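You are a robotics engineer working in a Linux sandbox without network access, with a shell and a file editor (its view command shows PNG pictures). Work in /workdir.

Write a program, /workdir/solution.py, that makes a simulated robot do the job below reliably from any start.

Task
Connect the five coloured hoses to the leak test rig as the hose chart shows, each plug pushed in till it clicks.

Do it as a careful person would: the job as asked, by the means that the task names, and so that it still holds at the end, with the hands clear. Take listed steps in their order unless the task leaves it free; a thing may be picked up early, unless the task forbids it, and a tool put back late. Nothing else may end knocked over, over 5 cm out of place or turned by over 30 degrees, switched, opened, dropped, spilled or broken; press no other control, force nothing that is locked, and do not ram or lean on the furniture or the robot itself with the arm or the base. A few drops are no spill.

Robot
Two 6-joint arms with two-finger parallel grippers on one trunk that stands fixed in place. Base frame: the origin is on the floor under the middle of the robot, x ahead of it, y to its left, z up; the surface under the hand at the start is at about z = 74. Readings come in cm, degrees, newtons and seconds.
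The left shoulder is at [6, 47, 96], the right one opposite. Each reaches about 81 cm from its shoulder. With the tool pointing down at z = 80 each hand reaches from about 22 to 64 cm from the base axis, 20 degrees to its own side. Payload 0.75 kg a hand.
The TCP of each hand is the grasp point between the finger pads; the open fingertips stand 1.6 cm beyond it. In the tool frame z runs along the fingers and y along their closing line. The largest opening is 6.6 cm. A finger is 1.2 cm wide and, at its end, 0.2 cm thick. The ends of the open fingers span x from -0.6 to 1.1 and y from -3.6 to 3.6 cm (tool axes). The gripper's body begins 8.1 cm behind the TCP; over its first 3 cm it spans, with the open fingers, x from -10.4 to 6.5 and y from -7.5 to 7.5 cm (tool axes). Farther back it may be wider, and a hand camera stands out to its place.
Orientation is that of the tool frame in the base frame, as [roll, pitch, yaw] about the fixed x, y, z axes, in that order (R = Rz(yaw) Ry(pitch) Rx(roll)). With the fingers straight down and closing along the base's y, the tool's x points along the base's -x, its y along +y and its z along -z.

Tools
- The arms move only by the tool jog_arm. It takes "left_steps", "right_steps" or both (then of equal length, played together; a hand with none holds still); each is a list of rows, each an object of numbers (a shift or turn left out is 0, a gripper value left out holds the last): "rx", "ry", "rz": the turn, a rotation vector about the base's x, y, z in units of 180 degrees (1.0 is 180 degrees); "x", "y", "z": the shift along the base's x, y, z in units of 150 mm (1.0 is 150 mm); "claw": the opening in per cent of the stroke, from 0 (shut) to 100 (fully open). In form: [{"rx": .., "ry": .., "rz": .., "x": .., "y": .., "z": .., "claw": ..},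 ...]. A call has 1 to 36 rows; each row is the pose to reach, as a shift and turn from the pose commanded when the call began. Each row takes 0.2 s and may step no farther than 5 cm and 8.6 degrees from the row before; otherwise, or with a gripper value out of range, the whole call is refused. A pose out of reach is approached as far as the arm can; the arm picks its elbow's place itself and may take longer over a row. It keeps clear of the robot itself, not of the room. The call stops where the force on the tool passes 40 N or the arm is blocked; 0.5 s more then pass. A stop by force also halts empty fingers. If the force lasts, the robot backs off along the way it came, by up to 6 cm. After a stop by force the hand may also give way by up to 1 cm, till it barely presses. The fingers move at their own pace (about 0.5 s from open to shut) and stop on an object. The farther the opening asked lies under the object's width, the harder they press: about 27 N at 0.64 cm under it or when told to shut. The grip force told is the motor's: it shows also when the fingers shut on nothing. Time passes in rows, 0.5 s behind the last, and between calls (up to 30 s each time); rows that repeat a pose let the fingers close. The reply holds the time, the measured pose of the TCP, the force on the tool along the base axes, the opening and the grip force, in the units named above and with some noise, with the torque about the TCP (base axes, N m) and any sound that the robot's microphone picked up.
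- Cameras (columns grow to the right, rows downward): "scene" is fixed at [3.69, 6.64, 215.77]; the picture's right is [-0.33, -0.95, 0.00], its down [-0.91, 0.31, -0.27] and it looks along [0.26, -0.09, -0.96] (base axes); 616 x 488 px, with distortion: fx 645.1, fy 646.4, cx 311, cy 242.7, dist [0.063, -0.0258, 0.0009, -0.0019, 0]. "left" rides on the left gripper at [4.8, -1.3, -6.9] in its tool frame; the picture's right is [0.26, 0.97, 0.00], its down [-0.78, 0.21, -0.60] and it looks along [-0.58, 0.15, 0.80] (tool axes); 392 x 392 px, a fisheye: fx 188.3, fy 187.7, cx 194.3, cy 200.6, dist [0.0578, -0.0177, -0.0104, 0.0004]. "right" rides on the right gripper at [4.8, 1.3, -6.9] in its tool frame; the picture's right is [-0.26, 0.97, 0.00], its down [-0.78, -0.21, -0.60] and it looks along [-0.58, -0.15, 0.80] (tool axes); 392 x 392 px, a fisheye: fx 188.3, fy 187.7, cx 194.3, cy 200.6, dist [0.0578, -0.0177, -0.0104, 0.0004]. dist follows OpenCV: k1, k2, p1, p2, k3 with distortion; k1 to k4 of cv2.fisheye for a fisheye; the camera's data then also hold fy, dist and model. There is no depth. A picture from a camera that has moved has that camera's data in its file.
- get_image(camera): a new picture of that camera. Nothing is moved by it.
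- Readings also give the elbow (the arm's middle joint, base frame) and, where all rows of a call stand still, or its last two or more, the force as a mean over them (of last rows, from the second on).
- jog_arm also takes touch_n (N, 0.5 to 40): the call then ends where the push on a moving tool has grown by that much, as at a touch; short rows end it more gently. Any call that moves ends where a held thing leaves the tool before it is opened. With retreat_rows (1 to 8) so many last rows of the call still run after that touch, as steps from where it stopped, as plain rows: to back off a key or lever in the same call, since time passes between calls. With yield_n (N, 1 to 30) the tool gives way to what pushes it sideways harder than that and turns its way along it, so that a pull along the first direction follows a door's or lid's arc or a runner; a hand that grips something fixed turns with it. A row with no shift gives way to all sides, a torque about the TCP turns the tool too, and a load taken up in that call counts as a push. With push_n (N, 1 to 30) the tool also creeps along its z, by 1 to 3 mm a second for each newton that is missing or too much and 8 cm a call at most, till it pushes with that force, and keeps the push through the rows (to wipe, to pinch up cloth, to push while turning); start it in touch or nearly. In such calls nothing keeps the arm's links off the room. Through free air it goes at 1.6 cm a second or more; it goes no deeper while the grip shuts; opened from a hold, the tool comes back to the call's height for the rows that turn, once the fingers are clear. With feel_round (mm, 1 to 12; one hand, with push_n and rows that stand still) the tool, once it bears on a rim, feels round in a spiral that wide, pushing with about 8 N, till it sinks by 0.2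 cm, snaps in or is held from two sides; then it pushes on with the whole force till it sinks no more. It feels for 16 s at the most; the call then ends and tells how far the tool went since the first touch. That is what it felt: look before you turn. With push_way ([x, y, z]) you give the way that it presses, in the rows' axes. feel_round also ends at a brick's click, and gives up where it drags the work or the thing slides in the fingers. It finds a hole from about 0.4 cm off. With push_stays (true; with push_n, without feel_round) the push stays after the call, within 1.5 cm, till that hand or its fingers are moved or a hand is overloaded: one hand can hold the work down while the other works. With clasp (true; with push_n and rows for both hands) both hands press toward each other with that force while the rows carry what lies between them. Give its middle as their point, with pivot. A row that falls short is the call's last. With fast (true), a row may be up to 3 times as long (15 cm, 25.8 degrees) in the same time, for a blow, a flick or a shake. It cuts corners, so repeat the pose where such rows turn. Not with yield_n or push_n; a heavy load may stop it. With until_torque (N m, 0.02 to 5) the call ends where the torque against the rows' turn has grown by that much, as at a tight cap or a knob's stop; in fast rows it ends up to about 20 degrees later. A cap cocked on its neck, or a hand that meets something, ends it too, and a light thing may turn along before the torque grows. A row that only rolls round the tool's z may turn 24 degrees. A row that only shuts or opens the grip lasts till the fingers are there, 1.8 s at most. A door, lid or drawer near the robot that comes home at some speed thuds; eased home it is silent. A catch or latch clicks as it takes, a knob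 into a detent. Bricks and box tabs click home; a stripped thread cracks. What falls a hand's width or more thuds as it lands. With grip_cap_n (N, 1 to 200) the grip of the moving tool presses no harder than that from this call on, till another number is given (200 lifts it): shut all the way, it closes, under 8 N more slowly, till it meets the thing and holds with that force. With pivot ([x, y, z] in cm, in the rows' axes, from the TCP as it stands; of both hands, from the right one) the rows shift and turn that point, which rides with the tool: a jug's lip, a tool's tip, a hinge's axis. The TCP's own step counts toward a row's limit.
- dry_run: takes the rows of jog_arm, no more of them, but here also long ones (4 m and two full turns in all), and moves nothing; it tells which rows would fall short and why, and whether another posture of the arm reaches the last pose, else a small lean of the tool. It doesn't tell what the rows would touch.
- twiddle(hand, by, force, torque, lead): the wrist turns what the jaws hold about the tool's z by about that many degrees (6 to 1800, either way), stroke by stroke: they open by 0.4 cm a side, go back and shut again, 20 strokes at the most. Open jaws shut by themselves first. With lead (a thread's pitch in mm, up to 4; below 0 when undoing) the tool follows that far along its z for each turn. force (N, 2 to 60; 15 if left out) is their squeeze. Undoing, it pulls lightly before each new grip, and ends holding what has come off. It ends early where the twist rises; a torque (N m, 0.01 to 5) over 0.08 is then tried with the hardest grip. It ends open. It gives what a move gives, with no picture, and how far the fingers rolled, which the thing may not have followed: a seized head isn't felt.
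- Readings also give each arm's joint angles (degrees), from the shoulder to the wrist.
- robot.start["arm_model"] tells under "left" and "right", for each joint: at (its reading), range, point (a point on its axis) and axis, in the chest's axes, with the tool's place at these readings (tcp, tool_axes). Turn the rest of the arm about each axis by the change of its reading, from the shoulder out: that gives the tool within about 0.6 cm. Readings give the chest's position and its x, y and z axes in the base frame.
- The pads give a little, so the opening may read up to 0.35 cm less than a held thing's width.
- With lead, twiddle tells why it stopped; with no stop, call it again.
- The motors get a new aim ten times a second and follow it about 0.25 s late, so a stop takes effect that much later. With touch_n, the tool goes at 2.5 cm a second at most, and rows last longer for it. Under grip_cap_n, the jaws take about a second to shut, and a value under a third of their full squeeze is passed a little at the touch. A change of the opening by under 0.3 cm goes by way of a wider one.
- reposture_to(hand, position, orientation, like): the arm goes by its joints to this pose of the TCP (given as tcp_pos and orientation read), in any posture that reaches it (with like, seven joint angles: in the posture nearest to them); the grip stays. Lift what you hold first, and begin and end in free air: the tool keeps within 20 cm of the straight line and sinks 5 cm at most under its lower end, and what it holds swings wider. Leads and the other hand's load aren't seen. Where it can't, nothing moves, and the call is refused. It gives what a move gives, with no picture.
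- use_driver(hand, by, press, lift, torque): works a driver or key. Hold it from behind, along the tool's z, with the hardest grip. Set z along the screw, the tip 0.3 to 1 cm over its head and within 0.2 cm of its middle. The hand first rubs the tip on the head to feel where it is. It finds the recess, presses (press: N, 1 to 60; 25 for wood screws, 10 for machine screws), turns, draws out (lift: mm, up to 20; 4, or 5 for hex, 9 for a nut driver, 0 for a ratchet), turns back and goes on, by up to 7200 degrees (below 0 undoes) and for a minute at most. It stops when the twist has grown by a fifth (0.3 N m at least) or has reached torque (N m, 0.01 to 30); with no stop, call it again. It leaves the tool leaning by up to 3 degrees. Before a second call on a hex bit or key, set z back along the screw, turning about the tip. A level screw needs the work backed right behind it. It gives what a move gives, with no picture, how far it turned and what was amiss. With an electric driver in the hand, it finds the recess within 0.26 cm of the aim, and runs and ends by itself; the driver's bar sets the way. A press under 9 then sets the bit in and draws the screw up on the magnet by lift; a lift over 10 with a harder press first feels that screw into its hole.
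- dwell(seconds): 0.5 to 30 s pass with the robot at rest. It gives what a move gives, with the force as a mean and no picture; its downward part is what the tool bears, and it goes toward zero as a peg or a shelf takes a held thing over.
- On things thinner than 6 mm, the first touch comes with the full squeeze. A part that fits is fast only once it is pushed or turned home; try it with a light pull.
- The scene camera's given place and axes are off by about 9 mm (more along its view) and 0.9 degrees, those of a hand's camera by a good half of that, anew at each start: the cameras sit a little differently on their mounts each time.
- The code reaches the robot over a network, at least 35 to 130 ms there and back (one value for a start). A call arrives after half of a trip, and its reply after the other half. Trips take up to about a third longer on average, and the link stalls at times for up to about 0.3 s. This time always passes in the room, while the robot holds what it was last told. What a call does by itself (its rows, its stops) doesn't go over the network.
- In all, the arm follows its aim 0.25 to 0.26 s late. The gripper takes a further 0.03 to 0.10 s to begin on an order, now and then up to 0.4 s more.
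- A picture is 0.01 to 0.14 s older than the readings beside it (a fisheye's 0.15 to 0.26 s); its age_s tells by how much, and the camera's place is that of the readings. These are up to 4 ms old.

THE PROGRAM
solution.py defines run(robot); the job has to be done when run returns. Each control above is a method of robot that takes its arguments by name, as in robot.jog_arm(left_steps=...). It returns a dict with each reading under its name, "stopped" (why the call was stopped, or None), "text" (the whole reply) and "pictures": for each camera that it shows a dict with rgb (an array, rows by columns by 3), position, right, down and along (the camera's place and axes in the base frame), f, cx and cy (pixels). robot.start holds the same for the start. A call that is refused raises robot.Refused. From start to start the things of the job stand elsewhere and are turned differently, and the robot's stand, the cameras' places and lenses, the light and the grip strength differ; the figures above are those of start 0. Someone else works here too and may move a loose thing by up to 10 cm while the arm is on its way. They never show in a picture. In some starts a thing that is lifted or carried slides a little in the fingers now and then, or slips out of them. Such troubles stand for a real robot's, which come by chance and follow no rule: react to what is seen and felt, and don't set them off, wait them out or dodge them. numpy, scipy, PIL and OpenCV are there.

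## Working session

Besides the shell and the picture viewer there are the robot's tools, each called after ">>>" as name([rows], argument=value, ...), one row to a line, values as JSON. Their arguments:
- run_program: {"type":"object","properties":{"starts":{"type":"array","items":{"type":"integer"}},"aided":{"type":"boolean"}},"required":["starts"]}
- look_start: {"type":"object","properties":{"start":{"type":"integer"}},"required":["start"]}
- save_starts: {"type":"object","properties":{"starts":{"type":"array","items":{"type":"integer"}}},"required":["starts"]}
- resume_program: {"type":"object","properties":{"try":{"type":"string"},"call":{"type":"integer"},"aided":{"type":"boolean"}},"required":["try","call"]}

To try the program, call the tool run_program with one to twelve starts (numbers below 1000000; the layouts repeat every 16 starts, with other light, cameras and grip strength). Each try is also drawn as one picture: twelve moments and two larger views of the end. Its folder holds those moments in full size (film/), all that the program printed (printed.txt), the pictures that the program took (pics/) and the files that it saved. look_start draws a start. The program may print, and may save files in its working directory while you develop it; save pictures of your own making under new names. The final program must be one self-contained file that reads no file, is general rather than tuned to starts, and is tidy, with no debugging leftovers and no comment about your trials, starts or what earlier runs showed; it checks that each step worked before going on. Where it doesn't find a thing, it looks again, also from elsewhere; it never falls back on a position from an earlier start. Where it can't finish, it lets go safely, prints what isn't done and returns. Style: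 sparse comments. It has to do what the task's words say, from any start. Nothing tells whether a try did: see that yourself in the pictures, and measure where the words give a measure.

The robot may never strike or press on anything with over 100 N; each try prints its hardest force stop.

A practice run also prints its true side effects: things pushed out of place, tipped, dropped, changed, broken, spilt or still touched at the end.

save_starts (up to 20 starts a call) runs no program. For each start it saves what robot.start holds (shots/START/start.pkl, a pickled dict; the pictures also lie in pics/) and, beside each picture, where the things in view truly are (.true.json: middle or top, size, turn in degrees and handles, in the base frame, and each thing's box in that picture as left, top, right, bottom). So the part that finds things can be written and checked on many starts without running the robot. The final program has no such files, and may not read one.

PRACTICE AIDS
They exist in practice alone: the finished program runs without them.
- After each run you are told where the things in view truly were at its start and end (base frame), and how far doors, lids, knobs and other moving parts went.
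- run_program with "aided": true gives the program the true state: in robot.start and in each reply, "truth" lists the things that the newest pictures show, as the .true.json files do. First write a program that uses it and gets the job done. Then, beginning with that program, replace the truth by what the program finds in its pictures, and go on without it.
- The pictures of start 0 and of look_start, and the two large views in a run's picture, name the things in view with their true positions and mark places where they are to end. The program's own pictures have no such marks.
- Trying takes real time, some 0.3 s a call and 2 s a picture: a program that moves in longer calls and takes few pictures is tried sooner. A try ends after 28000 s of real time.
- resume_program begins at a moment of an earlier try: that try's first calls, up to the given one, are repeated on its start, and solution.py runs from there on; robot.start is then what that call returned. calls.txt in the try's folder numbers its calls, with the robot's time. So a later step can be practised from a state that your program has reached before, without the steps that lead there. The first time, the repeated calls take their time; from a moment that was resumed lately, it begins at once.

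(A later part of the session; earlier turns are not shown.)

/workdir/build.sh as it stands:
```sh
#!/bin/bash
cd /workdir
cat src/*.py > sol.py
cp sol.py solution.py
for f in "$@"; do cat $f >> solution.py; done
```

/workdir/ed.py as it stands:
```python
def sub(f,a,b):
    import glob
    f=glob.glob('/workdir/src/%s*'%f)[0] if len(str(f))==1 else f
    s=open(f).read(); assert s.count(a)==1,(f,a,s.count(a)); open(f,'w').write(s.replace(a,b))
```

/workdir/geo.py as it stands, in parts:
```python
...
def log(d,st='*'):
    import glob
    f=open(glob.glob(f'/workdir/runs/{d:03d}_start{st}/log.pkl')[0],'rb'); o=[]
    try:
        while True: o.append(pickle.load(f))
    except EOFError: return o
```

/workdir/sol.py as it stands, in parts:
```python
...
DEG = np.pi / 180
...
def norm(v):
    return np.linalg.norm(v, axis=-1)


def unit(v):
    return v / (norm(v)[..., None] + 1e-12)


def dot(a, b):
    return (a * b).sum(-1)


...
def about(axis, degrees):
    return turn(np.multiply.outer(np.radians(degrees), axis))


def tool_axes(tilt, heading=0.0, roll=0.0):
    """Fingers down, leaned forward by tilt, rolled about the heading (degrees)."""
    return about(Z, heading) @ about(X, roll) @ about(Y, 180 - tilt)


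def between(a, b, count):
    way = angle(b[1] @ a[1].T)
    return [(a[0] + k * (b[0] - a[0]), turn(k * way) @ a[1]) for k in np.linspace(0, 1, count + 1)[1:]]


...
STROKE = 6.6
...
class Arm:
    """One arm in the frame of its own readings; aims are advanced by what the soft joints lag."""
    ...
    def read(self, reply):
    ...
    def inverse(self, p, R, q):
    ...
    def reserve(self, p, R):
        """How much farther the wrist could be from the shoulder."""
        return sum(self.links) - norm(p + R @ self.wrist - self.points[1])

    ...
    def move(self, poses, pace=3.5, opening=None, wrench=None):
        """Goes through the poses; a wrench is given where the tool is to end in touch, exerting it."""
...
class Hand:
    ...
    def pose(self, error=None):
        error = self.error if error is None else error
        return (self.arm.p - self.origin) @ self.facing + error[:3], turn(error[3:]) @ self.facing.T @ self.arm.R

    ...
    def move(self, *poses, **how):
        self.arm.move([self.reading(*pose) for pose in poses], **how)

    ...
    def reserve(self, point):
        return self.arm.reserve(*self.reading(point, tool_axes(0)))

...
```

```bash
cd /workdir && cat src/2_view.py src/3_rig.py
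```

```text
# ---------------------------------------------------------------- pictures and shapes

def blur(image, sigma):
    return cv2.GaussianBlur(np.asarray(image, np.float32), (0, 0), sigma)


def grow(mask, pixels):
    disc = cv2.getStructuringElement(cv2.MORPH_ELLIPSE, (2 * pixels + 1,) * 2)
    return cv2.dilate(mask.astype(np.uint8), disc) > 0


def sample(image, pixels):
    flat = np.asarray(pixels, np.float32).reshape(-1, 2)
    table = np.pad(flat, ((0, 512 - len(flat) % 512), (0, 0))).reshape(-1, 512, 2)
    values = cv2.remap(np.asarray(image, np.float32), table, None, cv2.INTER_LINEAR)
    return values.reshape(-1, *image.shape[2:])[:len(flat)].reshape(pixels.shape[:-1] + image.shape[2:])


def lattice(*ranges):
    return np.stack(np.meshgrid(*ranges, indexing="ij"), -1).reshape(-1, len(ranges)).astype(float)


def spread(half, step):
    return step * np.arange(-round(half / step), round(half / step) + 1)


def prism(x_range, radius, sides):
    """Corners of a prism along x, with one pair of them on the y axis."""
    x, phi = lattice(x_range, np.arange(sides) * 2 * np.pi / sides).T
    return np.c_[x, radius * np.cos(phi), radius * np.sin(phi)]


class Solid:
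    def __init__(self, corners, colour=(0, 0, 0)):
        self.planes = np.unique(ConvexHull(corners).equations.round(4), axis=0).astype(np.float32)
        self.middle = np.mean(corners, 0)
        self.radius = norm(corners - self.middle).max()
        self.colour = colour


def cast(solids, origin, rays):
    """For each ray: the distance to the first solid, that solid's index (or -1) and its normal."""
    flat = rays.reshape(-1, 3).astype(np.float32)
    depth, which, normal = np.full(len(flat), 1e4), np.full(len(flat), -1), np.zeros_like(flat)
    for k, solid in enumerate(solids):
        way = (solid.middle - origin).astype(np.float32)
        clear = way @ way - solid.radius ** 2
        near = np.flatnonzero(flat @ way > (np.sqrt(clear) if clear > 0 else -np.inf))
        slope = solid.planes[:, :3] @ flat[near].T + np.float32(1e-9)
        reach = -(solid.planes @ np.r_[origin, 1]).astype(np.float32)[:, None] / slope
        entries = np.where(slope < 0, reach, 0)
        entry = entries.max(0)
        hit = entry < np.minimum(np.where(slope > 0, reach, 1e4).min(0), depth[near])
        near = near[hit]
        depth[near], which[near], normal[near] = entry[hit], k, solid.planes[entries[:, hit].argmax(0), :3]
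    return depth.reshape(rays.shape[:-1]), which.reshape(rays.shape[:-1]), normal.reshape(rays.shape)


# Finger points as (tool x, distance outward from the pad, tool z).
FINGER_EDGES = np.array([[[0.61, 0.1, 1.6], [1.21, 1.49, -1.48]], [[-2.8, 0.69, -5.13], [-0.42, 0.03, 1.45]]])
FINGER_PARTS = [np.array(part) for part in (
    [[0.65, 0, 1.65], [0.65, 0.15, 1.65], [-0.42, 0, 1.55], [1.55, 2.2, -3], [-2, 2.2, -3], [-3, 0.72, -5.7],
     [2.05, 0.78, -5.7]],
    [[1.5, 2.1, -2.9], [1.5, 3.3, -3.3], [1.85, 4, -4.1], [2.1, 3.9, -5.3], [2.4, 2.9, -8], [2.4, 1.2, -8],
     [2.05, 0.9, -5.7], [-2, 2.1, -2.9], [-2.2, 3.3, -3.2], [-2.5, 4.1, -4.1], [-3, 4.2, -5.3], [-3.6, 3.5, -8],
     [-3.6, 1, -8], [-3, 0.8, -5.7]])]


def on_finger(points, side, opening):
    return (points + Y * opening / 2) * [1, side, 1]


class Camera:
    """A hand's fisheye; place and axes are in the tool frame."""

    def __init__(self, picture, arm):
        self.focal, self.centre = np.array([picture["f"], picture["fy"]]), np.array([picture["cx"], picture["cy"]])
        self.terms = np.r_[np.asarray(picture["dist"])[::-1], 1]
        self.place = (picture["position"] - arm.p) @ arm.R
        self.axes = turn(angle(arm.R.T @ np.array([picture[k] for k in ("right", "down", "along")]).T))
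        flat = (np.dstack(np.indices(picture["rgb"].shape[:2])[::-1]) - self.centre) / self.focal
        angles = np.linspace(0, 1.3, 500)
        off_axis = np.interp(norm(flat), angles * np.polyval(self.terms, angles ** 2), angles)
        self.rays = np.dstack([unit(flat) * np.sin(off_axis)[..., None], np.cos(off_axis)]) @ self.axes.T
        self.field = (off_axis < 63 * DEG) & (self.rays[..., 2] > 0.2)
        self.field[[0, -1]] = self.field[:, [0, -1]] = False

    def pixels(self, ways):
        ways = ways @ self.axes
        side = np.hypot(ways[..., 0], ways[..., 1]) + 1e-9
        off_axis = np.arctan2(side, ways[..., 2])
        scale = off_axis * np.polyval(self.terms, np.minimum(off_axis, 1.3) ** 2) / side
        return self.centre + self.focal * ways[..., :2] * scale[..., None]

    def calibrate(self, shots):
        """Finds the camera's true place from the outlines of the open fingers in (rgb, opening) shots."""
        along = np.linspace(0.05, 0.95, 12)[:, None]
        for step, width in ((0.2, 4), (0.07, 2), (0.025, 1.2)):
            places, score = self.place + lattice(*[spread(n * step, step) for n in (7, 7, 10)]), 0
            for (rgb, opening), side, edge in itertools.product(shots, (-1, 1), FINGER_EDGES):
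                shade = blur(np.sqrt(rgb.mean(2)), 0.8)
                a, b = on_finger(edge, side, opening)
                points = a + along * (b - a)
                tangent = unit(np.gradient(self.pixels(points - self.place), axis=0))
                out = tangent[:, ::-1] * [side * width, -side * width]
                pixels = self.pixels(points - places[:, None])
                score = score + np.clip(sample(shade, pixels + out) - sample(shade, pixels - out), -1, 5).mean(1)
            self.place = places[np.argmax(score)]

    def unhidden(self, opening):
        fingers = [Solid(on_finger(part, side, opening)) for part in FINGER_PARTS for side in (-1, 1)]
        return self.field & ~grow(cast(fingers, self.place, self.rays)[1] >= 0, 3)


class View:
    """A picture with the pose (p, R) of the tool that took it, in the rig's frame."""

    def __init__(self, camera, rgb, opening, p, R):
        self.camera, self.rgb, self.p, self.R = camera, rgb.astype(np.float32), p, R
        self.free = camera.unhidden(opening)

    @property
    def eye(self):
        return self.p + self.R @ self.camera.place

    def rays(self):
        return self.camera.rays @ self.R.T

    def pixels(self, points):
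        return self.camera.pixels((points - self.eye) @ self.R)


# ---------------------------------------------------------------- rig
# The rig's frame: x = 0 in the front of its boxes, y = 0 in their middle, z = 0 on the table.

DARK, SLATE, LIGHT, AZURE = (65, 66, 68), (96, 107, 116), (171, 172, 174), (60, 95, 140)
BOXES = [("SILENCER", 5.75, 36.82, 30.1, 9.06, DARK), ("REGULATOR", 6.59, 27.92, 20.14, 9.99, SLATE),
         ("FILL VALVE", 7.7, 17.22, 0.8, 10.5, LIGHT), ("LEAK SENSOR", 9.8, -1.85, -18.12, 13.96, AZURE),
         ("SEAL HEAD", 6.26, -20.8, -28.2, 10.14, LIGHT), ("TANK", 3.76, -29.94, -37.46, 9.06, SLATE)]
PORTS = [("VENT", 2.62, 33.5), ("AIR", 1.67, 24), ("EXHAUST", 4.4, 14.5), ("SUPPLY", 3.7, 9), ("OUT", 1.95, 3.5),
         ("INLET", 2.85, -4.5), ("TEST", 2.37, -10), ("REFERENCE", 4.63, -15.5), ("PART", 2.49, -24.5),
         ("VOLUME", 4.02, -33.75)]
SOCKETS = np.array([[-1.23, y, 4.93] for _, _, y in PORTS])
TEXELS = 30


def draw_front():
    front = np.zeros((15 * TEXELS, 80 * TEXELS, 3), np.float32)

    def area(left, right, top, bottom):
        return front[round((15 - top) * TEXELS):round((15 - bottom) * TEXELS),
                     round((40 - left) * TEXELS):round((40 - right) * TEXELS)]

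    def write(text, width, y, z):
        sizes = {"I ": 0.28, "FLT": 0.61, "EPSVXY": 0.667, "OG": 0.78, "M": 0.83}
        ends = np.cumsum([0] + [next((w for k, w in sizes.items() if letter in k), 0.722) for letter in text])
        em = width / (ends[-1] - 0.07)
        ends = y + (ends[-1] / 2 - ends) * em
        for letter, left, right in zip(text, ends, ends[1:]):
            glyph = cv2.putText(np.zeros((120, 120), np.uint8), letter, (20, 95), cv2.FONT_HERSHEY_SIMPLEX, 3, 255, 15)
            u, v, w, h = cv2.boundingRect(glyph)
            if w:
                bearing = em * (0.015 if letter in "ATVXY" else 0.035)
                patch = area(left - bearing, right + bearing, z + 0.344 * em, z - 0.344 * em)
                ink = cv2.resize(glyph[v:v + h, u:u + w], patch.shape[1::-1], interpolation=cv2.INTER_AREA) / 255
                patch += ink[..., None] * ((35 if patch.mean() > 125 else 255) - patch)

    for title, width, left, right, _, colour in BOXES:
        area(left + 0.5, right - 0.5, 15, 0)[:] = colour
        write(title, width, (left + right) / 2, 8.34)
    for label, width, y in PORTS:
        write(label, width, y, 6.87)
    area(-5.04, -15.0, 13.17, 9.71)[:] = 195, 190, 150
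    return blur(front, 0.8)


FRONT = draw_front()
RIG = ([Solid(lattice((0, 8.44), box[2:4], (0.5, box[4])), box[5]) for box in BOXES]
       + [Solid(lattice((-0.4, 9), (-39.2, 39.2), (0, 0.88)), (125, 120, 119)),
          Solid(lattice((-0.63, -0.47), (-39.2, 39.2), (0.65, 0.87)), (194,) * 3),
          Solid(lattice((-3, 9), (-41, 41), (-1, 0)), (170,) * 3)]
       + [Solid(socket + part[:, [0, 2, 1]], (grey,) * 3) for socket in SOCKETS for part, grey in (
           (prism((0, 1), 0.97, 16), 171), (prism((-0.01, 0.1), 0.37, 12), 71),
           (prism((0.46, 1.3), 1.2, 6), 119))])


def render_rig(view):
    """The rig as the view should show it: colours, the points seen, and where they can be trusted."""
    rays = view.rays()
    depth, which, normal = cast(RIG, view.eye, rays)
    points = view.eye + np.minimum(depth, 60)[..., None] * rays
    shade = 1 - 0.45 * abs(normal[..., 1]) + 0.02 * normal[..., 2]
    rgb = np.array([solid.colour for solid in RIG])[which] * shade[..., None]
    x, y, z = np.moveaxis(points, -1, 0)
    front = (which >= 0) & (which < len(BOXES)) & (normal[..., 0] < -0.5)
    if front.any():
        rgb[front] = sample(FRONT, np.c_[40 - y[front], 15 - z[front]] * TEXELS - 0.5)
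    digits = (abs(y + 10) < 4.5) & (abs(z - 11.4) < 0.95)
    return rgb, points, (which >= 0) & (z > -0.01) & ~digits & ~((x > 1.5) & (z > 8.5))


def contrast(rgb, mask, sigma):
    """Band-passed log colours of even local strength, blind to exposure and colour cast."""
    mask = mask.astype(np.float32)[..., None]

    def mean(image, s):
        return blur(image * mask, s).reshape(image.shape) / (blur(mask, s)[..., None] + 1e-4)

    level = np.log(mean(rgb, sigma) + 25)
    band = level - mean(level, 2.5 * sigma)
    return mask * band / np.sqrt(mean((band ** 2).sum(2, keepdims=True), 3 * sigma) + 0.006)


def shrink(image, factor):
    return cv2.resize(np.asarray(image, np.float32), None, fx=1 / factor, fy=1 / factor, interpolation=cv2.INTER_AREA)


def search_rig(view, usable, shifts, sigma):
    rgb, points, known = render_rig(view)
    model, seen = contrast(rgb, known, sigma), np.dstack([contrast(view.rgb, usable, sigma), usable])
    marks = known & view.camera.field & (norm(model) > 0.4)
    if not marks.any():
        return
    points, model = (part[marks][::1 + marks.sum() // 1500] for part in (points, model))
    scores = []
    for batch in np.array_split(shifts, 1 + len(shifts) // 200):
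        found = sample(seen, view.pixels(points - batch[:, None]))
        scores += list((found[..., :3] * model).sum((1, 2)) / (found[..., 3] @ norm(model) ** 2 + 30) ** 0.75)
    view.p = view.p + shifts[np.argmax(scores)]


def align_rig(view, usable, start, doubt, levels):
    """Moves the view's pose till the rig matches; returns the correlation and the pose's information matrix."""
    match, information = 0, np.zeros((6, 6))
    for factor, sigma in levels:
        rgb, points, known = render_rig(view)
        known &= view.camera.field
        if (known & usable).sum() < 300:
            return 0, np.zeros((6, 6))
        points = points[known]
        pixels, flow = view.pixels(points), np.zeros(known.shape + (2, 6), np.float32)
        ways = list(np.eye(3)) + [np.cross(axis, points - view.p) for axis in np.eye(3)]
        flow[known] = np.stack([(view.pixels(points - 1e-3 * way) - pixels) * 1e3 for way in ways], -1)
        flow, rgb = flow[factor // 2::factor, factor // 2::factor] / factor, shrink(rgb, factor)
        for _ in range(4):
            warped = np.zeros(known.shape + (4,), np.float32)
            warped[known] = sample(np.dstack([view.rgb, usable]), view.pixels(points))
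            warped = shrink(warped, factor)
            mask = warped[..., 3] > 0.95
            model, seen = contrast(rgb, mask, sigma), contrast(warped[..., :3], mask, sigma)
            inner = ~grow(~mask, 1)
            weight = (1 / (1 + (blur(norm(seen - model) ** 2, 2 * sigma) / 0.4) ** 2))[inner]
            dv, du = (slope[inner] for slope in np.gradient((model + seen) / 2, axis=(0, 1)))
            jacobian = (du[..., None] * flow[inner][:, None, 0] + dv[..., None] * flow[inner][:, None, 1])
            weighted = (jacobian * weight[:, None, None]).reshape(-1, 6).T / (15 * sigma ** 2)
            information, prior = weighted @ jacobian.reshape(-1, 6), np.diag(1 / np.square(doubt))
            gone = np.r_[view.p - start[0], angle(view.R @ start[1].T)]
            step = -np.linalg.solve(information + prior, weighted @ (seen - model)[inner].ravel() + prior @ gone)
            view.p, view.R = view.p + step[:3], turn(step[3:]) @ view.R
            match = (seen * model).sum() / np.sqrt((seen ** 2).sum() * (model ** 2).sum() + 1)
    return match, information
```

```bash
cd /workdir && cat src/4_plugs.py; cat trace.py; cat scramble.py; cat ed.py
```

```text
# ---------------------------------------------------------------- plugs
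# A plug's frame: x toward its nose; ferrule from -2.5, six-sided body from -1.7 to 1.1, nose to 2.5.

COLOURS = ("black", "blue", "green", "red", "yellow")
NOSE, LYING, MIDDLE = 2.5, 0.8, -0.35 * X
BODY = prism((-1.65, 0.95), 0.89, 6)
CORE = np.concatenate([prism(np.linspace(-1.4, 0.7, 5), radius, 6) for radius in (0.3, 0.65)])
FACES = np.array([[0, np.cos(a), np.sin(a), -0.77] for a in (np.arange(6) + 0.5) * 60 * DEG]
                 + [[-1, 0, 0, -1.65], [1, 0, 0, -0.95]])
EDGES = np.array([[k, k + 6, k, (k - 1) % 6] for k in range(6)]
                 + [[6 * end + k, 6 * end + (k + 1) % 6, k, 6 + end] for end in (0, 1) for k in range(6)])


class Plug:
    def __init__(self, colour, pose, quality):
        self.colour, self.pose, self.quality = colour, pose, quality
        self.p, (self.roll, self.pitch, self.heading) = pose[:3], wrapped(pose[3:])
        self.R = Rotation.from_euler("xyz", pose[3:], degrees=True).as_matrix()


def others(colour):
    return [other for other in COLOURS if other != colour]


def frames(poses):
    return poses[..., :3], Rotation.from_euler("xyz", poses[..., 3:], degrees=True).as_matrix()


def balanced(view):
    """The picture relative to the colour and the local brightness of the table."""
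    rays = view.rays()
    x, y, _ = np.moveaxis(view.eye + rays * view.eye[2] / np.maximum(-rays[..., 2:], 1e-3), -1, 0)
    table = view.free & (x < -1.5) & (x > -29) & (abs(y) < 48)
    rgb = blur(view.rgb / (np.median(view.rgb[table if table.sum() > 500 else view.free], 0) + 1), 0.6)
    bare = table & (rgb.min(2) > 0.6) & (np.ptp(rgb, axis=2) < 0.12)
    sums = cv2.resize(blur(shrink(np.dstack([rgb.mean(2) * bare, bare]), 4), 5), bare.shape[::-1]) + 0.02
    return rgb * sums[..., 1:] / sums[..., :1]


def tint(rgb, colour):
    r, g, b = np.moveaxis(rgb, -1, 0)
    if colour == "black":
        return np.clip(0.75 - 2 * rgb.max(-1) + rgb.min(-1), 0, None)
    return np.clip({"blue": b - np.maximum(r, 2 * g - b), "green": g - np.maximum(r, b), "red": r - np.maximum(g, 2 * g - b),
                    "yellow": np.minimum(r, g) - b - abs(r - g) / 2}[colour], 0, None)


def painted(rgb, colour):
    return tint(rgb, colour) > (0.15 if colour == "black" else 0.05 + 0.18 * rgb.max(-1))


def outline_score(view, image, poses, width):
    """Mean step of the image across the body's outline for each pose; pixels that are NaN do not count."""
    places, axes = frames(poses)
    width = max(width * view.camera.focal[0] / norm(places[0] - view.eye), 1.1 + 3 * width)
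    corners = view.pixels(places[:, None] + BODY @ axes.transpose(0, 2, 1))
    facing = np.einsum("nij,ni->nj", axes, view.eye - places) @ FACES[:, :3].T + FACES[:, 3] > 0
    n, edge = np.nonzero(facing[:, EDGES[:, 2]] != facing[:, EDGES[:, 3]])
    a, b = corners[n, EDGES[edge, 0]], corners[n, EDGES[edge, 1]]
    out = unit(b - a)[:, ::-1] * [width, -width]
    out *= np.sign(((a - corners.mean(1)[n]) * out).sum(1, keepdims=True))
    pixels = a + np.array([0.125, 0.375, 0.625, 0.875])[:, None, None] * (b - a)
    step = np.nan_to_num(sample(image, pixels - out) - sample(image, pixels + out), nan=0.25).mean(0)
    return np.bincount(n, step * norm(b - a), len(places)) / (np.bincount(n, norm(b - a), len(places)) + 1e-9)


def maximise(score, start, scatter, rounds=10, count=250):
    random = np.random.default_rng(0)
    trials = start + scatter * random.normal(size=(2 * count, len(start)))
    for _ in range(rounds):
        scores = score(trials)
        best = trials[np.argsort(-scores)[:count // 8]]
        trials = best[:8].mean(0) + random.normal(size=(count, len(best))) @ (best - best.mean(0)) * 1.2 / len(best) ** 0.5
        trials[0] = best[0]
    return best[0], scores.max()


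def paint_image(view, rgb, usable, colour, place):
    """1 where the colour is as strong as at the place, 0 on the table, NaN where something else is in the way."""
    spots = view.pixels(place + lattice(*[spread(0.5, 0.25)] * 2, [0]))
    glare = np.clip(np.median(sample(rgb, spots)) / 0.45, 1, 1.3) if colour == "black" else 1
    image = tint(rgb / glare, colour)
    level = np.percentile(sample(image, spots), 65)
    foreign = np.any([painted(rgb, other) for other in others(colour)], 0) & ~painted(rgb, colour)
    return np.where(usable & ~foreign, np.minimum(image / max(level, 0.1), 1), np.nan).astype(np.float32)


def fit_plug(shots, colour, start, doubt):
    """The plug that best suits these (view, paint image) shots; its quality is that in the last one."""
    def score(poses):
        return (sum(outline_score(*shot, poses, width) for shot in shots)
                - 0.03 * np.sqrt(1 + ((poses - start) / doubt) ** 2).sum(1))

    pose = start
    for width, scatter in ((0.25, [0.35, 0.35, 0.35, 1, 8, 8]), (0.1, [0.15, 0.15, 0.15, 10, 3, 4])):
        pose, _ = maximise(score, pose, np.minimum(scatter, doubt), 8, 160)
    (view, image), (p, R) = shots[-1], frames(pose)
    core = sample(image, view.pixels(p + CORE @ R.T))
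    flaws = 1.5 * beyond((core < 0.3).mean(), 0.07) + beyond(np.isnan(core).mean(), 0.3) * (0.8 if colour == "black" else 0.2)
    flaws += 0.4 * beyond(norm(p - view.eye) / view.eye[2], 1.55)
    return Plug(colour, pose, outline_score(view, image, pose[None], 0.3)[0] - flaws)


def follow_hose(view, image, plug, steps):
    """Rows of (x, y, z, heading toward the plug) along the hose from the plug's tail, and how well it shows."""
    paths, scores = np.r_[plug.p - NOSE * plug.R[:, 0], plug.heading][None, None], np.zeros(1)
    for _ in range(steps):
        old, bend = lattice(range(len(paths)), spread(24, 8)).astype(int).T
        headings = paths[old, -1, 3] + bend
        axes = about(Z, headings)
        points = paths[old, -1, :3] - 0.6 * axes[..., 0]
        points[:, 2] = 0.8 * points[:, 2] + 0.06
        left, middle, right = (sample(image, view.pixels(points + k * axes[..., 1])) for k in (-0.6, 0, 0.6))
        scores = scores[old] + np.nan_to_num(middle - np.nan_to_num(left + right) / 2, nan=0.15) - (bend / 45) ** 2
        best = np.argsort(-scores)[:60]
        paths, scores = np.hstack([paths[old], np.c_[points, headings][:, None]])[best], scores[best]
    return paths[0], scores[0] / steps


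def orient(view, image, plug):
    """Turns the plug round if its hose shows at the other end."""
    turned = Plug(plug.colour, np.r_[plug.p + 2 * plug.R @ MIDDLE, -plug.roll, -plug.pitch, plug.heading + 180], plug.quality)
    return max(plug, turned, key=lambda way: follow_hose(view, image, way, 6)[1] + 0.1 * way.R[0, 0])


def find_plugs(view, colours=COLOURS, middle=(-17, 0), half=(17, 48)):
    """Plugs that lie on the table, the clearest first."""
    xs, ys = (centre + spread(extent, 0.125) for centre, extent in zip(middle, half))
    rgb, patch = balanced(view), lattice(xs, ys, [LYING]).reshape(len(xs), len(ys), 3)
    top = sample(np.dstack([rgb, view.usable]), view.pixels(patch))
    seen = (top[..., 3] > 0.9) & (patch[..., 0] < -0.8)
    bare, plugs = seen & ~np.any([painted(top[..., :3], colour) for colour in COLOURS], 0), []
    trials = lattice(spread(0.9, 0.3), spread(0.9, 0.3), [0], [0], [0], np.arange(-90, 90, 12))
    trials[:, :3] -= frames(trials)[1] @ MIDDLE
    for colour in colours:
        share = np.mean([painted(gain * top[..., :3], colour) & seen for gain in (0.95, 0.88, 0.8)], 0)
        density = blur(share, 4) / (blur(np.maximum(share, bare), 4) + 0.1) * (blur(bare, 14) > 0.15)
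        peaks = (density > 0.62) & (density == cv2.dilate(density, np.ones((15, 15))))
        peaks &= grow(painted(1.3 * top[..., :3], colour) & seen, 7)
        places = []
        for place in patch[peaks][np.argsort(-density[peaks])]:
            if len(places) < 8 and all(norm(place - other) > 1 for other in places):
                places.append(place)
                image, poses = paint_image(view, rgb, view.usable, colour, place), trials + np.r_[place, 0, 0, 0]
                scores = outline_score(view, image, poses, 0.35)
                if scores.max() > 0.27:
                    plug = fit_plug([(view, image)], colour, poses[scores.argmax()], [2, 2, 0.15, 15, 3, 40])
                    plugs.append(orient(view, image, plug))
    plugs = [plug for plug in plugs if plug.quality > 0.33 and plug.p[0] + NOSE * abs(plug.R[0, 0]) < 1]
    return distinct(sorted(plugs, key=lambda plug: -plug.quality))


def find_again(view, plug):
    near = [other for other in find_plugs(view, [plug.colour], plug.p[:2], (6, 6)) if norm(other.p - plug.p) < 3]
    return min(near, key=lambda other: norm(other.p - plug.p) / 5 - other.quality, default=None)


def distinct(plugs):
    kept = []
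    for plug in plugs:
        if all(other.colour != plug.colour or norm(other.p - plug.p) > 1.6 for other in kept):
            kept.append(plug)
    return kept


def plug_shadow(view, plugs):
    """Pixels that plugs at these (place, axes) may cover."""
    solids = [Solid(p + prism((-2.6, 1.3), 1.1, 8) @ R.T) for p, R in plugs]
    return cast(solids, view.eye, view.rays())[1] >= 0


def hose_points(view, usable, cells, ends):
    """Points over these cells where a hose shows; ends tells for each colour how many of its plugs are in the rig."""
    rgb, points = balanced(view), [np.zeros((0, 3))]
    lying, arching = (np.c_[cells, np.interp(cells[:, 0], (-19, -12, -6), heights)]
                      for heights in ((0.5, 0.5, 0.5), (0.5, 3.2, 4.9)))
    for colour, count in ends.items():
        mask = painted(1.15 * rgb, colour) & usable
        for layer in ([lying], [lying, arching], [arching])[count]:
            points.append(layer[sample(mask, view.pixels(layer)) > 0.5])
    return np.concatenate(points)


def between_fingers(view, held, colours):
    """Pixels of these colours where a hose would show that lies across the held plug."""
    def region(corners):
        return cast([Solid(held[0] + corners @ held[1].T)], view.camera.place, view.camera.rays)[1] == 0

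    rgb, seen = balanced(view), np.zeros_like(view.free)
    for colour in colours:
        if colour == "black":
            beside = region(lattice((-3.5, -2), (-1.5, 1.5), (0, 1))) & ~region(1.1 * BODY)
            zone = (region(0.85 * BODY) | beside) & view.free & ~region(prism((-3.2, -1.6), 0.62, 8))
            seen |= zone & (rgb.max(2) < 0.42) & (np.ptp(rgb, axis=2) < 0.25 * rgb.max(2))
        else:
            seen |= region(lattice((-1.2, 2), (-1.1, 1.1), (0.3, 2.2))) & (tint(rgb, colour) > 0.02 + 0.18 * rgb.max(2))
    return ~grow(~seen, 1)


def rim(x, radius, degrees, roll=None):
    """Points on a rim of the plug by their angle from above, with outward ways; six-sided if a roll is given."""
    face = degrees if roll is None else np.round((degrees - roll) / 60) * 60 + roll
    phi, face = np.radians(degrees), np.radians(face)
    radius = radius / np.cos(phi - face)
    return np.c_[0 * phi + x, radius * np.sin(phi), radius * np.cos(phi)], np.c_[0 * phi, np.sin(face), np.cos(face)]


def plug_marks(view, colour, roll):
    """Edges and bright rims of a plug seen from behind: (image, is a bright line, weight, rim)."""
    rgb = balanced(view)
    light, white = np.log(rgb.mean(2) + 0.1), np.log(rgb.min(2) + 0.15)
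    paint = -light if colour == "black" else 2 * tint(rgb, colour) / (rgb.max(2) + 0.3)
    top = np.arange(-75, 76, 10)
    return [(paint, False, 1, rim(0.95, 0.77, top, roll)),
            (paint, False, 0.7, rim(-1.65, 0.77, np.r_[85:150:10, -85:-150:-10], roll)),
            (-paint, False, 0.3, rim(-1.72, 0.45, spread(90, 15))),
            (light, True, 0.7, rim(-1.66, 0.73, top, roll)),
            (white, True, 1, rim(-2.48, 0.42, spread(100, 12.5)))]


def marks_score(view, marks, places, axes):
    total = 0
    for image, bright_line, weight, (points, ways) in marks:
        middle, outside = (view.pixels(places[:, None] + at @ axes.transpose(0, 2, 1))
                           for at in (points, points + 0.05 * ways))
        out = unit(outside - middle) * (2.5 if bright_line else 1.5)
        inner, outer = sample(image, middle - out), sample(image, middle + out)
        strength = 2 * sample(image, middle) - inner - outer - abs(inner - outer) / 2 if bright_line else inner - outer
        total = total + weight * np.arcsinh(strength / 0.2).mean(1)
    return total


def fit_held(view, colour, held, opening):
    """The held plug's (place, axes) in the tool frame, sought near the given ones, and how well it shows."""
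    marks = plug_marks(view, colour, 30 if opening < 1.57 else 0)
    place, axes, doubt = view.p + view.R @ held[0], view.R @ held[1], np.array([0.25, 0.03, 0.12, 5, 3, 0.7])

    def score(poses):
        shifts, turns = frames(poses)
        return (marks_score(view, marks, place + shifts @ axes.T, axes @ turns)
                - 0.06 * np.sqrt(1 + (poses / doubt) ** 2).sum(1))

    pose, quality = max((maximise(score, np.r_[along, np.zeros(5)], [0.3, 0.06, 0.2, 5, 5, 1], 12)
                         for along in (-0.7, -0.2, 0.2, 0.7, 1.3)), key=lambda fit: fit[1])
    shift, turned = frames(pose * [1, 1, 1, 0, 1, 1])
    return (held[0] + held[1] @ shift, held[1] @ turned), quality


# ---------------------------------------------------------------- chart

DOTS = np.array([23.2, 16.5, 9.8, 5.9, 2.1, -3.4, -7.2, -11, -17.1, -23.2])


def chart_colours(view):
    """The colours of the chart's row of dots, which stand for the sockets from left to right; None if unclear."""
    zs, ys = np.arange(10, 28, 0.2), np.arange(-48, 48, 0.2)
    plane = lattice([22], zs, ys)[:, [0, 2, 1]].reshape(len(zs), len(ys), 3)
    sheet = sample(view.rgb * view.free[..., None], view.pixels(plane))
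    sheet = (sheet + 5) / (cv2.morphologyEx(blur(sheet, 1), cv2.MORPH_CLOSE, np.ones((21, 21))) + 5)
    disc = cv2.getStructuringElement(cv2.MORPH_ELLIPSE, (5, 5))
    blots = blur(cv2.morphologyEx(1 - sheet.min(2), cv2.MORPH_OPEN, disc), 2.5)
    blots -= np.maximum(np.roll(blots, 9, 1), np.roll(blots, -9, 1))

    def cells(rows):
        y, z, scale, slope, skew = rows.T[..., None]
        return np.stack([y + scale * DOTS + skew * (DOTS ** 2 - 200) - ys[0], z + slope * DOTS - zs[0]], -1) / 0.2

    def score(rows):
        return sample(blots, cells(rows)).mean(1)

    rows = lattice(spread(20, 0.5), 19 + spread(5, 0.5), 1 + spread(0.15, 0.03), spread(0.06, 0.03), spread(0.004, 0.002))
    row, _ = maximise(score, rows[score(rows).argmax()], [0.3, 0.3, 0.015, 0.015, 0.001])
    dots = sample(blur(sheet, 1.5), cells(row[None]))[0]
    tints = np.array([tint(dots, colour) for colour in COLOURS])
    names = [COLOURS[k] for k in tints.argmax(0)]
    clear = tints.max(0).min() > 0.05 and sample(blots, cells(row[None])).min() > 0.1
    return names if clear and all(names.count(colour) == 2 for colour in COLOURS) else None




def _trace():
    import functools
    np.set_printoptions(precision=2,suppress=True,linewidth=200)
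    f=open('trace.txt','w'); st={'n':0,'d':0}
    globals()['_say']=lambda *a:print('%4d'%_Rec.n,' '*st['d'],*a,file=f,flush=True)
    def sh(a):
        if isinstance(a,Plug): return '%s%s h%.0f p%.0f r%.0f q%.2f'%(a.colour,a.p,a.heading,a.pitch,a.roll,a.quality)
        if isinstance(a,Grasp): return 'G%s'%a.args
        if isinstance(a,Hand): return a.side
        if isinstance(a,View): return 'V%.2f'%getattr(a,'match',-1)
        if isinstance(a,(list,tuple)): return '('+', '.join(filter(None,map(sh,a)))+')'
        if isinstance(a,np.ndarray): return str(a) if a.size<7 else ''
        if isinstance(a,(float,np.floating)): return '%.2f'%a
        return str(a) if isinstance(a,(int,str,bool,type(None),np.integer,np.bool_,set)) else ''
    def wrap(o,n,pre=True):
        g=o[n] if isinstance(o,dict) else getattr(o,n)
        def w(*a,**k):
            if pre: _say('>',n,sh(a))
            st['d']+=1
            try: r=g(*a,**k)
            except Exception as e: st['d']-=1; _say('!',n,repr(e)); raise
            st['d']-=1
            if n=='look':
                import pickle; h=a[0]; _say('look',h.side,'%.2f'%r.match,r.placed,'p',r.p,'e',h.error[:3],h.error[3:]/DEG,'op',h.arm.opening)
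                pickle.dump((_Rec.n,h.side,r.p,r.R,r.match,h.origin,h.camera.place,a[1:]),open('views.pkl','ab'))
            elif r is not None or not pre: _say('<',n,sh(r))
            return r
        o.__setitem__(n,w) if isinstance(o,dict) else setattr(o,n,w)
    for n in ('connect','pick','insert','push','put_down','search','check','press_home','tug','draw_out'):
        if hasattr(Job,n): wrap(Job,n)
    for n in ('overview','choose','examine','burdened','seat_gap','plan_tug'): wrap(Job,n,False)
    wrap(Hand,'look',False); wrap(Hand,'let_go')
    gi=Grasp.__init__
    def g2(s,*a): gi(s,*a); e=Rotation.from_matrix(a[0][1]).as_euler('ZXY',degrees=True); s.args=np.array([*a[2:4],e[0],e[1],*a[4:],s.dodge@a[0][1][:,1]],float).round(1).tolist()
    Grasp.__init__=g2
    for n in ('find_hole','fit_held','chart_colours','seat_gap'):
        if n in globals(): wrap(globals(),n,False)
class _Rec:
    n=0
    def __init__(s,r):
        s._r=r; s.Refused=r.Refused; s.start=dict(r.start)
        if 'left' not in s.start['pictures']: s.start['pictures']={h:r.get_image(camera=h)['pictures'][h] for h in ('left','right')}
        s._f=open('log.pkl','wb'); s._w('start',{},r.start)
    def _w(s,*a):
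        import pickle; pickle.dump(a,s._f); s._f.flush()
    def __getattr__(s,n):
        f=getattr(s._r,n)
        def g(**kw):
            r=f(**kw); _Rec.n+=1; s._w(n,kw,dict(r))
            if r.get('stopped') or r.get('heard'): _say('*',r.get('stopped'),r.get('heard'))
            return r
        return g
_run=run
def run(robot):
    import time; t=time.time(); _trace()
    try: _run(_Rec(robot))
    finally: print('real',round(time.time()-t),'cpu',round(time.process_time()))


_rc=Job.read_chart
def _scr(self):
    _rc(self)
    rnd=np.random.default_rng(int(abs(sum(self.robot.start['left_tcp_pos']))*100))
    for k in range(3):
        try:
            self.recover(); P=[p for p in self.overview() if p.quality>.55]; plug=P[rnd.integers(len(P))]
            hand=self.nearest_hand(plug.p); plug,view=self.examine(hand,plug); c,g=hand.plan_grasp(plug)
            self.pick(hand,plug,view,g)
            for _ in range(100):
                spot=np.r_[rnd.uniform(-20,-6),np.clip(plug.p[1]+rnd.uniform(-14,14),-40,42),TRAVEL]; hd=plug.heading+rnd.uniform(-50,50)
                a,b=carrying(hand.held,spot,hd),carrying(hand.held,spot-5.5*Z,hd)
                if hand.effort(*a)+hand.effort(*b)+hand.way_effort(hand.pose(),a)<3: break
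            self.engage(hand,spot,plug.p); hand.move(a,b,pace=2); hand.let_go()
        except Failed as e: _say('scramble',e)
    self.recover()
    for hand in self.hands:
        for h in self.hands: h.park(30)
        x,y=rnd.uniform(-20,-11),rnd.uniform(5,32); d=rnd.choice([-1,1])*rnd.uniform(6,11)
        try:
            hand.move(hand.station(x,y,8,10),opening=0); hand.look(); hand.move(hand.station(x,y,1.75,10),wrench=np.zeros(6))
            hand.move(hand.station(x,max(y+d,0),1.75,10),pace=1.5,wrench=np.zeros(6)); hand.let_go()
        except Failed as e: _say('scramble',e)
    _say('SCRAMBLED')
Job.read_chart=_scr
MOST_ROUNDS=30
def sub(f,a,b):
    import glob
    f=glob.glob('/workdir/src/%s*'%f)[0] if len(str(f))==1 else f
    s=open(f).read(); assert s.count(a)==1,(f,a,s.count(a)); open(f,'w').write(s.replace(a,b))
```

```bash
cd /workdir && cp -r src src_v6 && cat > e13.py <<'EOF'
from ed import sub
sub(0,"import itertools\n","import itertools\nfrom contextlib import suppress\n")
sub(1,'''    def effort(self, p, R):
        """How awkward these poses are for the joints; infinite where the arm should not go."""
''','''    def wrist_angles(self, p, R):
        """The wrist's bend, swing and spin at these poses, in degrees."""
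''')
sub(1,'''        hinge, reserve = unit(np.cross(forearm, fingers)), self.reserve(p, R)
        bend, swing, spin = (np.degrees(np.arccos(np.clip(dot(a, b), -1, 1))) for a, b in (
            (forearm, fingers), (hinge, np.cross(forearm, under)), (hinge, R[..., 1])))
        cost =''','''        hinge = unit(np.cross(forearm, fingers))
        bend, swing = np.arccos(np.clip([dot(forearm, fingers), dot(hinge, np.cross(forearm, under))], -1, 1))
        return np.degrees([bend, swing, np.arctan2(dot(hinge, R[..., 0]), dot(hinge, R[..., 1]))])

    def effort(self, p, R):
        """How awkward these poses are for the joints; infinite where the arm should not go."""
        (bend, swing, spin), reserve = abs(self.wrist_angles(p, R)), self.reserve(p, R)
        cost =''')
sub(1,'''    def reposture(self, p, R):''','''    def detour(self, pose):
        """A pose to pass if the short turn to this one would spin the wrist through its stop."""
        p, R = map(np.array, zip((self.p, self.R), *between((self.p, self.R), pose, 12)))
        return [(p[6], R[6] @ about(Z, 180))] if abs(np.diff(self.wrist_angles(p, R)[2])).max() > 300 else []

    def reposture(self, p, R):''')
sub(1,'''        before = self.inverse(*poses[-2]''','''        poses = self.detour(poses[0]) + poses
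        before = self.inverse(*poses[-2]''')
sub(5,'''            self.move(pose, pace=4.5, opening=STROKE)
        if self.arm.astray:
''','''            with suppress(Failed):
                self.move(pose, pace=4.5, opening=STROKE)
        if self.arm.astray or norm(self.pose()[0] - pose[0]) > 5:
''')
EOF
python e13.py && ./build.sh trace.py scramble.py; cat mock.py | head -60; ls runs | tail -15; python acts.py 18 142 | head -40
```

```text
from dev import *
import sol
L,V=views(9,0)
class R:
    start=L[0][2]
    class Refused(Exception): pass
    def __init__(s): s.a={h:Arm(s,h) for h in('left','right')}; s.c={h:(s.a[h].p,s.a[h].R) for h in s.a}; s.op={h:6.6 for h in s.a}; s.t=0
    def rep(s):
        r={'stopped':None}
        for h,a in s.a.items():
            a.q=a.inverse(*s.c[h],a.q)-a.sag; p,M,_=a.forward(a.q)
            r.update({h+'_tcp_pos':p,h+'_orientation':Rotation.from_matrix(M).as_euler('xyz',degrees=True),h+'_force':[0,0,0],h+'_opening':s.op[h],h+'_joint angles':np.insert(a.q/DEG,2,0)})
        return r
    def dwell(s,seconds): s.t+=.5; return s.rep()
    def reposture_to(s,hand,position,orientation,like=None): s.c[hand]=np.array(position),Rotation.from_euler('xyz',orientation,degrees=True).as_matrix(); return s.rep()
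    def jog_arm(s,**k):
        (h,rows),=k.items(); h=h[:-6]; w=rows[-1]; p,M=s.c[h]; s.t+=.5+.2*len(rows)
        A=np.array([[0]*6]+[[r[x] for x in('x','y','z','rx','ry','rz')] for r in rows]); assert norm(np.diff(A[:,:3],axis=0)).max()*15<5,'step'
        T=turn(A[:,3:]*np.pi); assert norm(angle(T[1:]@T[:-1].transpose(0,2,1))).max()<8.6*DEG
        s.c[h]=p+15*A[-1,:3],T[-1]@M
        if 'claw' in w: s.op[h]=max(w['claw']*.066,1.7)
        return s.rep()
    def get_image(s,camera): return {'pictures':{camera:{'rgb':[v for v in V.values() if v.h==camera and v.op>6][1].rgb}}}
rb=R(); J=Job(rb); J.chart="black blue black blue yellow yellow red green red green".split()
for h in J.hands: v=[v for v in V.values() if v.h==h.side][1]; h.origin=v.org0; h.camera.place=v.camera.place
def T(n,f):
    t=time.time(); t0=rb.t
    try: r=f()
    except Failed as e: r=repr(e)
    print(n,r if not isinstance(r,list) else len(r),'cpu %.1f sim %.1f'%(time.time()-t,rb.t-t0)); return r
P=T('overview',J.overview); J.sighted={c:np.array([p.p[1] for p in J.credible(P,c)]) for c in COLOURS}; c=J.choose(); print(c); own=J.credible(P,c); pl,port=J.pair(own,J.open_ports(c)); print(pl.pose,port)
J.examine=lambda h,p:(p,h.peer(p.p)); sol.fit_plug=lambda s,c,st,d:Plug(c,st,1); sol.fit_held=lambda v,c,h,o:(h,3)
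T('connect',lambda:J.connect(own)); print(J.hands[0].pose()[0],J.hands[1].pose()[0])
own=J.credible(P,'green'); T('connect',lambda:J.connect(own)); h=J.hands[0]; pl=J.credible(P,'blue')[0]; r=T('plantug',lambda:J.plan_tug(h,pl,J.views[0],0)); print(pl.pose,r[1].pose[0]); T('tug',lambda:J.tug(h,pl,J.views[0],*r[1:]))
T('check',lambda:J.check(3)); J.hands[0].held=nominal_hold(30); T('burd',lambda:J.burdened(J.hands[0],['red','black'])); T('rec',J.recover); J.seat_gap=lambda *a:np.inf; sol.find_plugs=lambda *a:[]; T('search',lambda:J.search('red',[]))
015_start125
016_start125
017_start125
018_start128
018_start129
018_start130
018_start131
018_start132
018_start134
018_start135
018_start137
018_start138
018_start140
018_start142
018_start143
start 142(-16,6,h-10) L[t15 h-9 r0 a-0.3] (-13,-34,h17) R[t8 h17 r0 a-0.3] (-12,27,h2) L[t15 h-178 r0 a-0.3] 
```

```bash
cd /workdir && head -40 runs/018_start142/trace.txt | cut -c1-150; cat > t52.py <<'EOF'
from dev import *
L=log(18,142)
class R: start=L[0][2]
a=Arm(R,'left')
for n,(name,kw,r) in enumerate(L[:100]):
    if 'left_tcp_pos' in r and n>55:
        a.read(r); print(n,name,(a.q/DEG).round(0),a.wrist_angles(a.p,a.R).round(0),len(a.detour((np.array([38,20,95.]),tool_axes(8)))),a.stopped)
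EOF
python t52.py
```

```text
  10  look left 0.73 True p [-8.   13.49 30.  ] e [-0.3  -0.02 -0.01] [ 0.69 -1.47 -3.64] op 6.6
  10  < chart_colours (black, blue, black, blue, yellow, yellow, red, green, red, green)
  13   look left 0.82 True p [-16.6   19.88  22.18] e [0.06 0.32 0.07] [ 0.62 -2.45 -2.06] op 6.6
  15   look right 0.84 True p [-17.03 -20.12  21.6 ] e [ 0.24  0.48 -0.18] [1.01 0.55 2.25] op 6.6
  15  < overview (black[-16.24   6.15   0.78] h-8 p-0 r-6 q0.89, black[-16.8    0.84   0.79] h-6 p-0 r5 q0.89, red[-14.13 -29.26   0.8 ] h19 p0 r-2 q0
  18   look left 0.86 True p [-13.65   8.09  11.65] e [ 0.12  0.41 -0.08] [ 0.15 -2.25 -1.97] op 6.6
  18  < examine (black[-16.32   6.24   0.89] h-10 p-0 r-1 q0.81, V0.86)
  18  > pick (left, black[-16.32   6.24   0.89] h-10 p-0 r-1 q0.81, V0.86, G[3.0, 15.0, -9.6, 0.0, -0.3, 0.0, 0.0, 0.0])
  21   look left 0.74 True p [-18.84   6.03  10.29] e [ 0.03  0.3  -0.07] [ 0.   -2.3  -2.79] op 6.6
  29  > let_go (left)
  34   look left 0.83 True p [-16.77  19.43  21.53] e [0.12 0.38 0.09] [ 0.46 -2.28 -2.16] op 6.6
  36   look right 0.82 True p [-16.93 -20.17  21.55] e [ 0.19  0.44 -0.21] [1.1  0.45 2.26] op 6.6
  36  < overview (black[-16.07   0.08   0.78] h-23 p-1 r-6 q0.88, red[-14.15 -29.24   0.79] h19 p0 r-2 q0.79, yellow[-14.34 -11.86   0.79] h-11 p-0 r-
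  39   look right 0.67 True p [ -9.34 -36.34  11.12] e [ 0.23  0.5  -0.13] [1.42 0.33 1.93] op 6.6
  39  < examine (red[-12.62 -34.5    0.88] h17 p0 r-0 q0.81, V0.67)
  39  > pick (right, red[-12.62 -34.5    0.88] h17 p0 r-0 q0.81, V0.67, G[3.0, 8.0, 17.4, 0.0, -0.3, 0.0, 0.0, 0.0])
  42   look right 0.81 True p [-13.26 -34.94  10.39] e [ 0.32  0.23 -0.12] [1.21 0.59 2.13] op 6.6
  50  > let_go (right)
  55   look left 0.83 True p [-16.82  19.68  21.7 ] e [0.11 0.42 0.1 ] [ 0.47 -2.26 -2.16] op 6.6
  57   look right 0.83 True p [-17.13 -20.35  21.37] e [ 0.19  0.39 -0.2 ] [1.16 0.61 2.4 ] op 6.6
  57  < overview (black[-16.06   0.04   0.79] h-21 p-1 r1 q0.84, yellow[-14.31 -11.83   0.79] h-10 p-0 r1 q0.72, black[-8.17 17.28  0.78] h4 p-1 r3 q0
  60   look left 0.75 True p [-9.11 29.2  12.24] e [ 0.33  0.46 -0.04] [ 1.33 -1.52 -2.07] op 6.6
  60  < examine (blue[-12.04  27.24   0.84] h2 p0 r0 q0.83, V0.75)
  60  > pick (left, blue[-12.04  27.24   0.84] h2 p0 r0 q0.83, V0.75, G[3.0, 15.0, -178.3, 0.0, -0.3, 180.0, 0.0, 0.0])
  63   look left 0.25 False p [-9.57 27.49  9.19] e [ 0.33  0.46 -0.04] [ 1.33 -1.52 -2.07] op 6.6
  71  > let_go (left)
56 dwell [40. 15. 91. -4. 70. 44.] [ 70.   4. -44.] 0 None
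58 jog_arm [22. 28. 89.  2. 65. 24.] [ 65.   2. -24.] 0 None
59 dwell [22. 28. 89.  2. 65. 24.] [ 65.   2. -24.] 0 None
61 jog_arm [  21.   39.   77.    8.   78. -157.] [ 78.   8. 157.] 0 None
62 dwell [  21.   39.   77.    8.   78. -157.] [ 78.   8. 157.] 0 None
64 jog_arm [  22.   39.   77.    8.   78. -158.] [ 78.   8. 158.] 0 None
65 jog_arm [  23.   41.   85.    9.   69. -158.] [ 69.   9. 158.] 0 None
66 jog_arm [  23.   41.   85.    9.   68. -158.] [ 68.   9. 158.] 0 None
67 jog_arm [  23.   42.   86.    9.   67. -158.] [ 67.   9. 158.] 0 None
68 jog_arm [  23.   43.   87.    9.   65. -158.] [ 65.   9. 158.] 0 None
69 jog_arm [  23.   43.   87.    9.   65. -158.] [ 65.   9. 158.] 0 None
70 jog_arm [  24.   33.   90.    9.   73. -156.] [ 73.   9. 156.] 0 None
71 jog_arm [  36.   49.   70.   10.   75. -152.] [ 75.  10. 152.] 1 None
72 jog_arm [  36.   49.   70.   10.   75. -152.] [ 75.  10. 152.] 1 None
73 jog_arm [  35.   46.   58.    9.   89. -151.] [ 89.   9. 151.] 1 None
74 jog_arm [  35.   42.   62.    5.   90. -175.] [ 90.   5. 175.] 1 out of reach
75 jog_arm [  36.   42.   61.    3.   92. -175.] [ 92.   3. 175.] 1 out of reach
```

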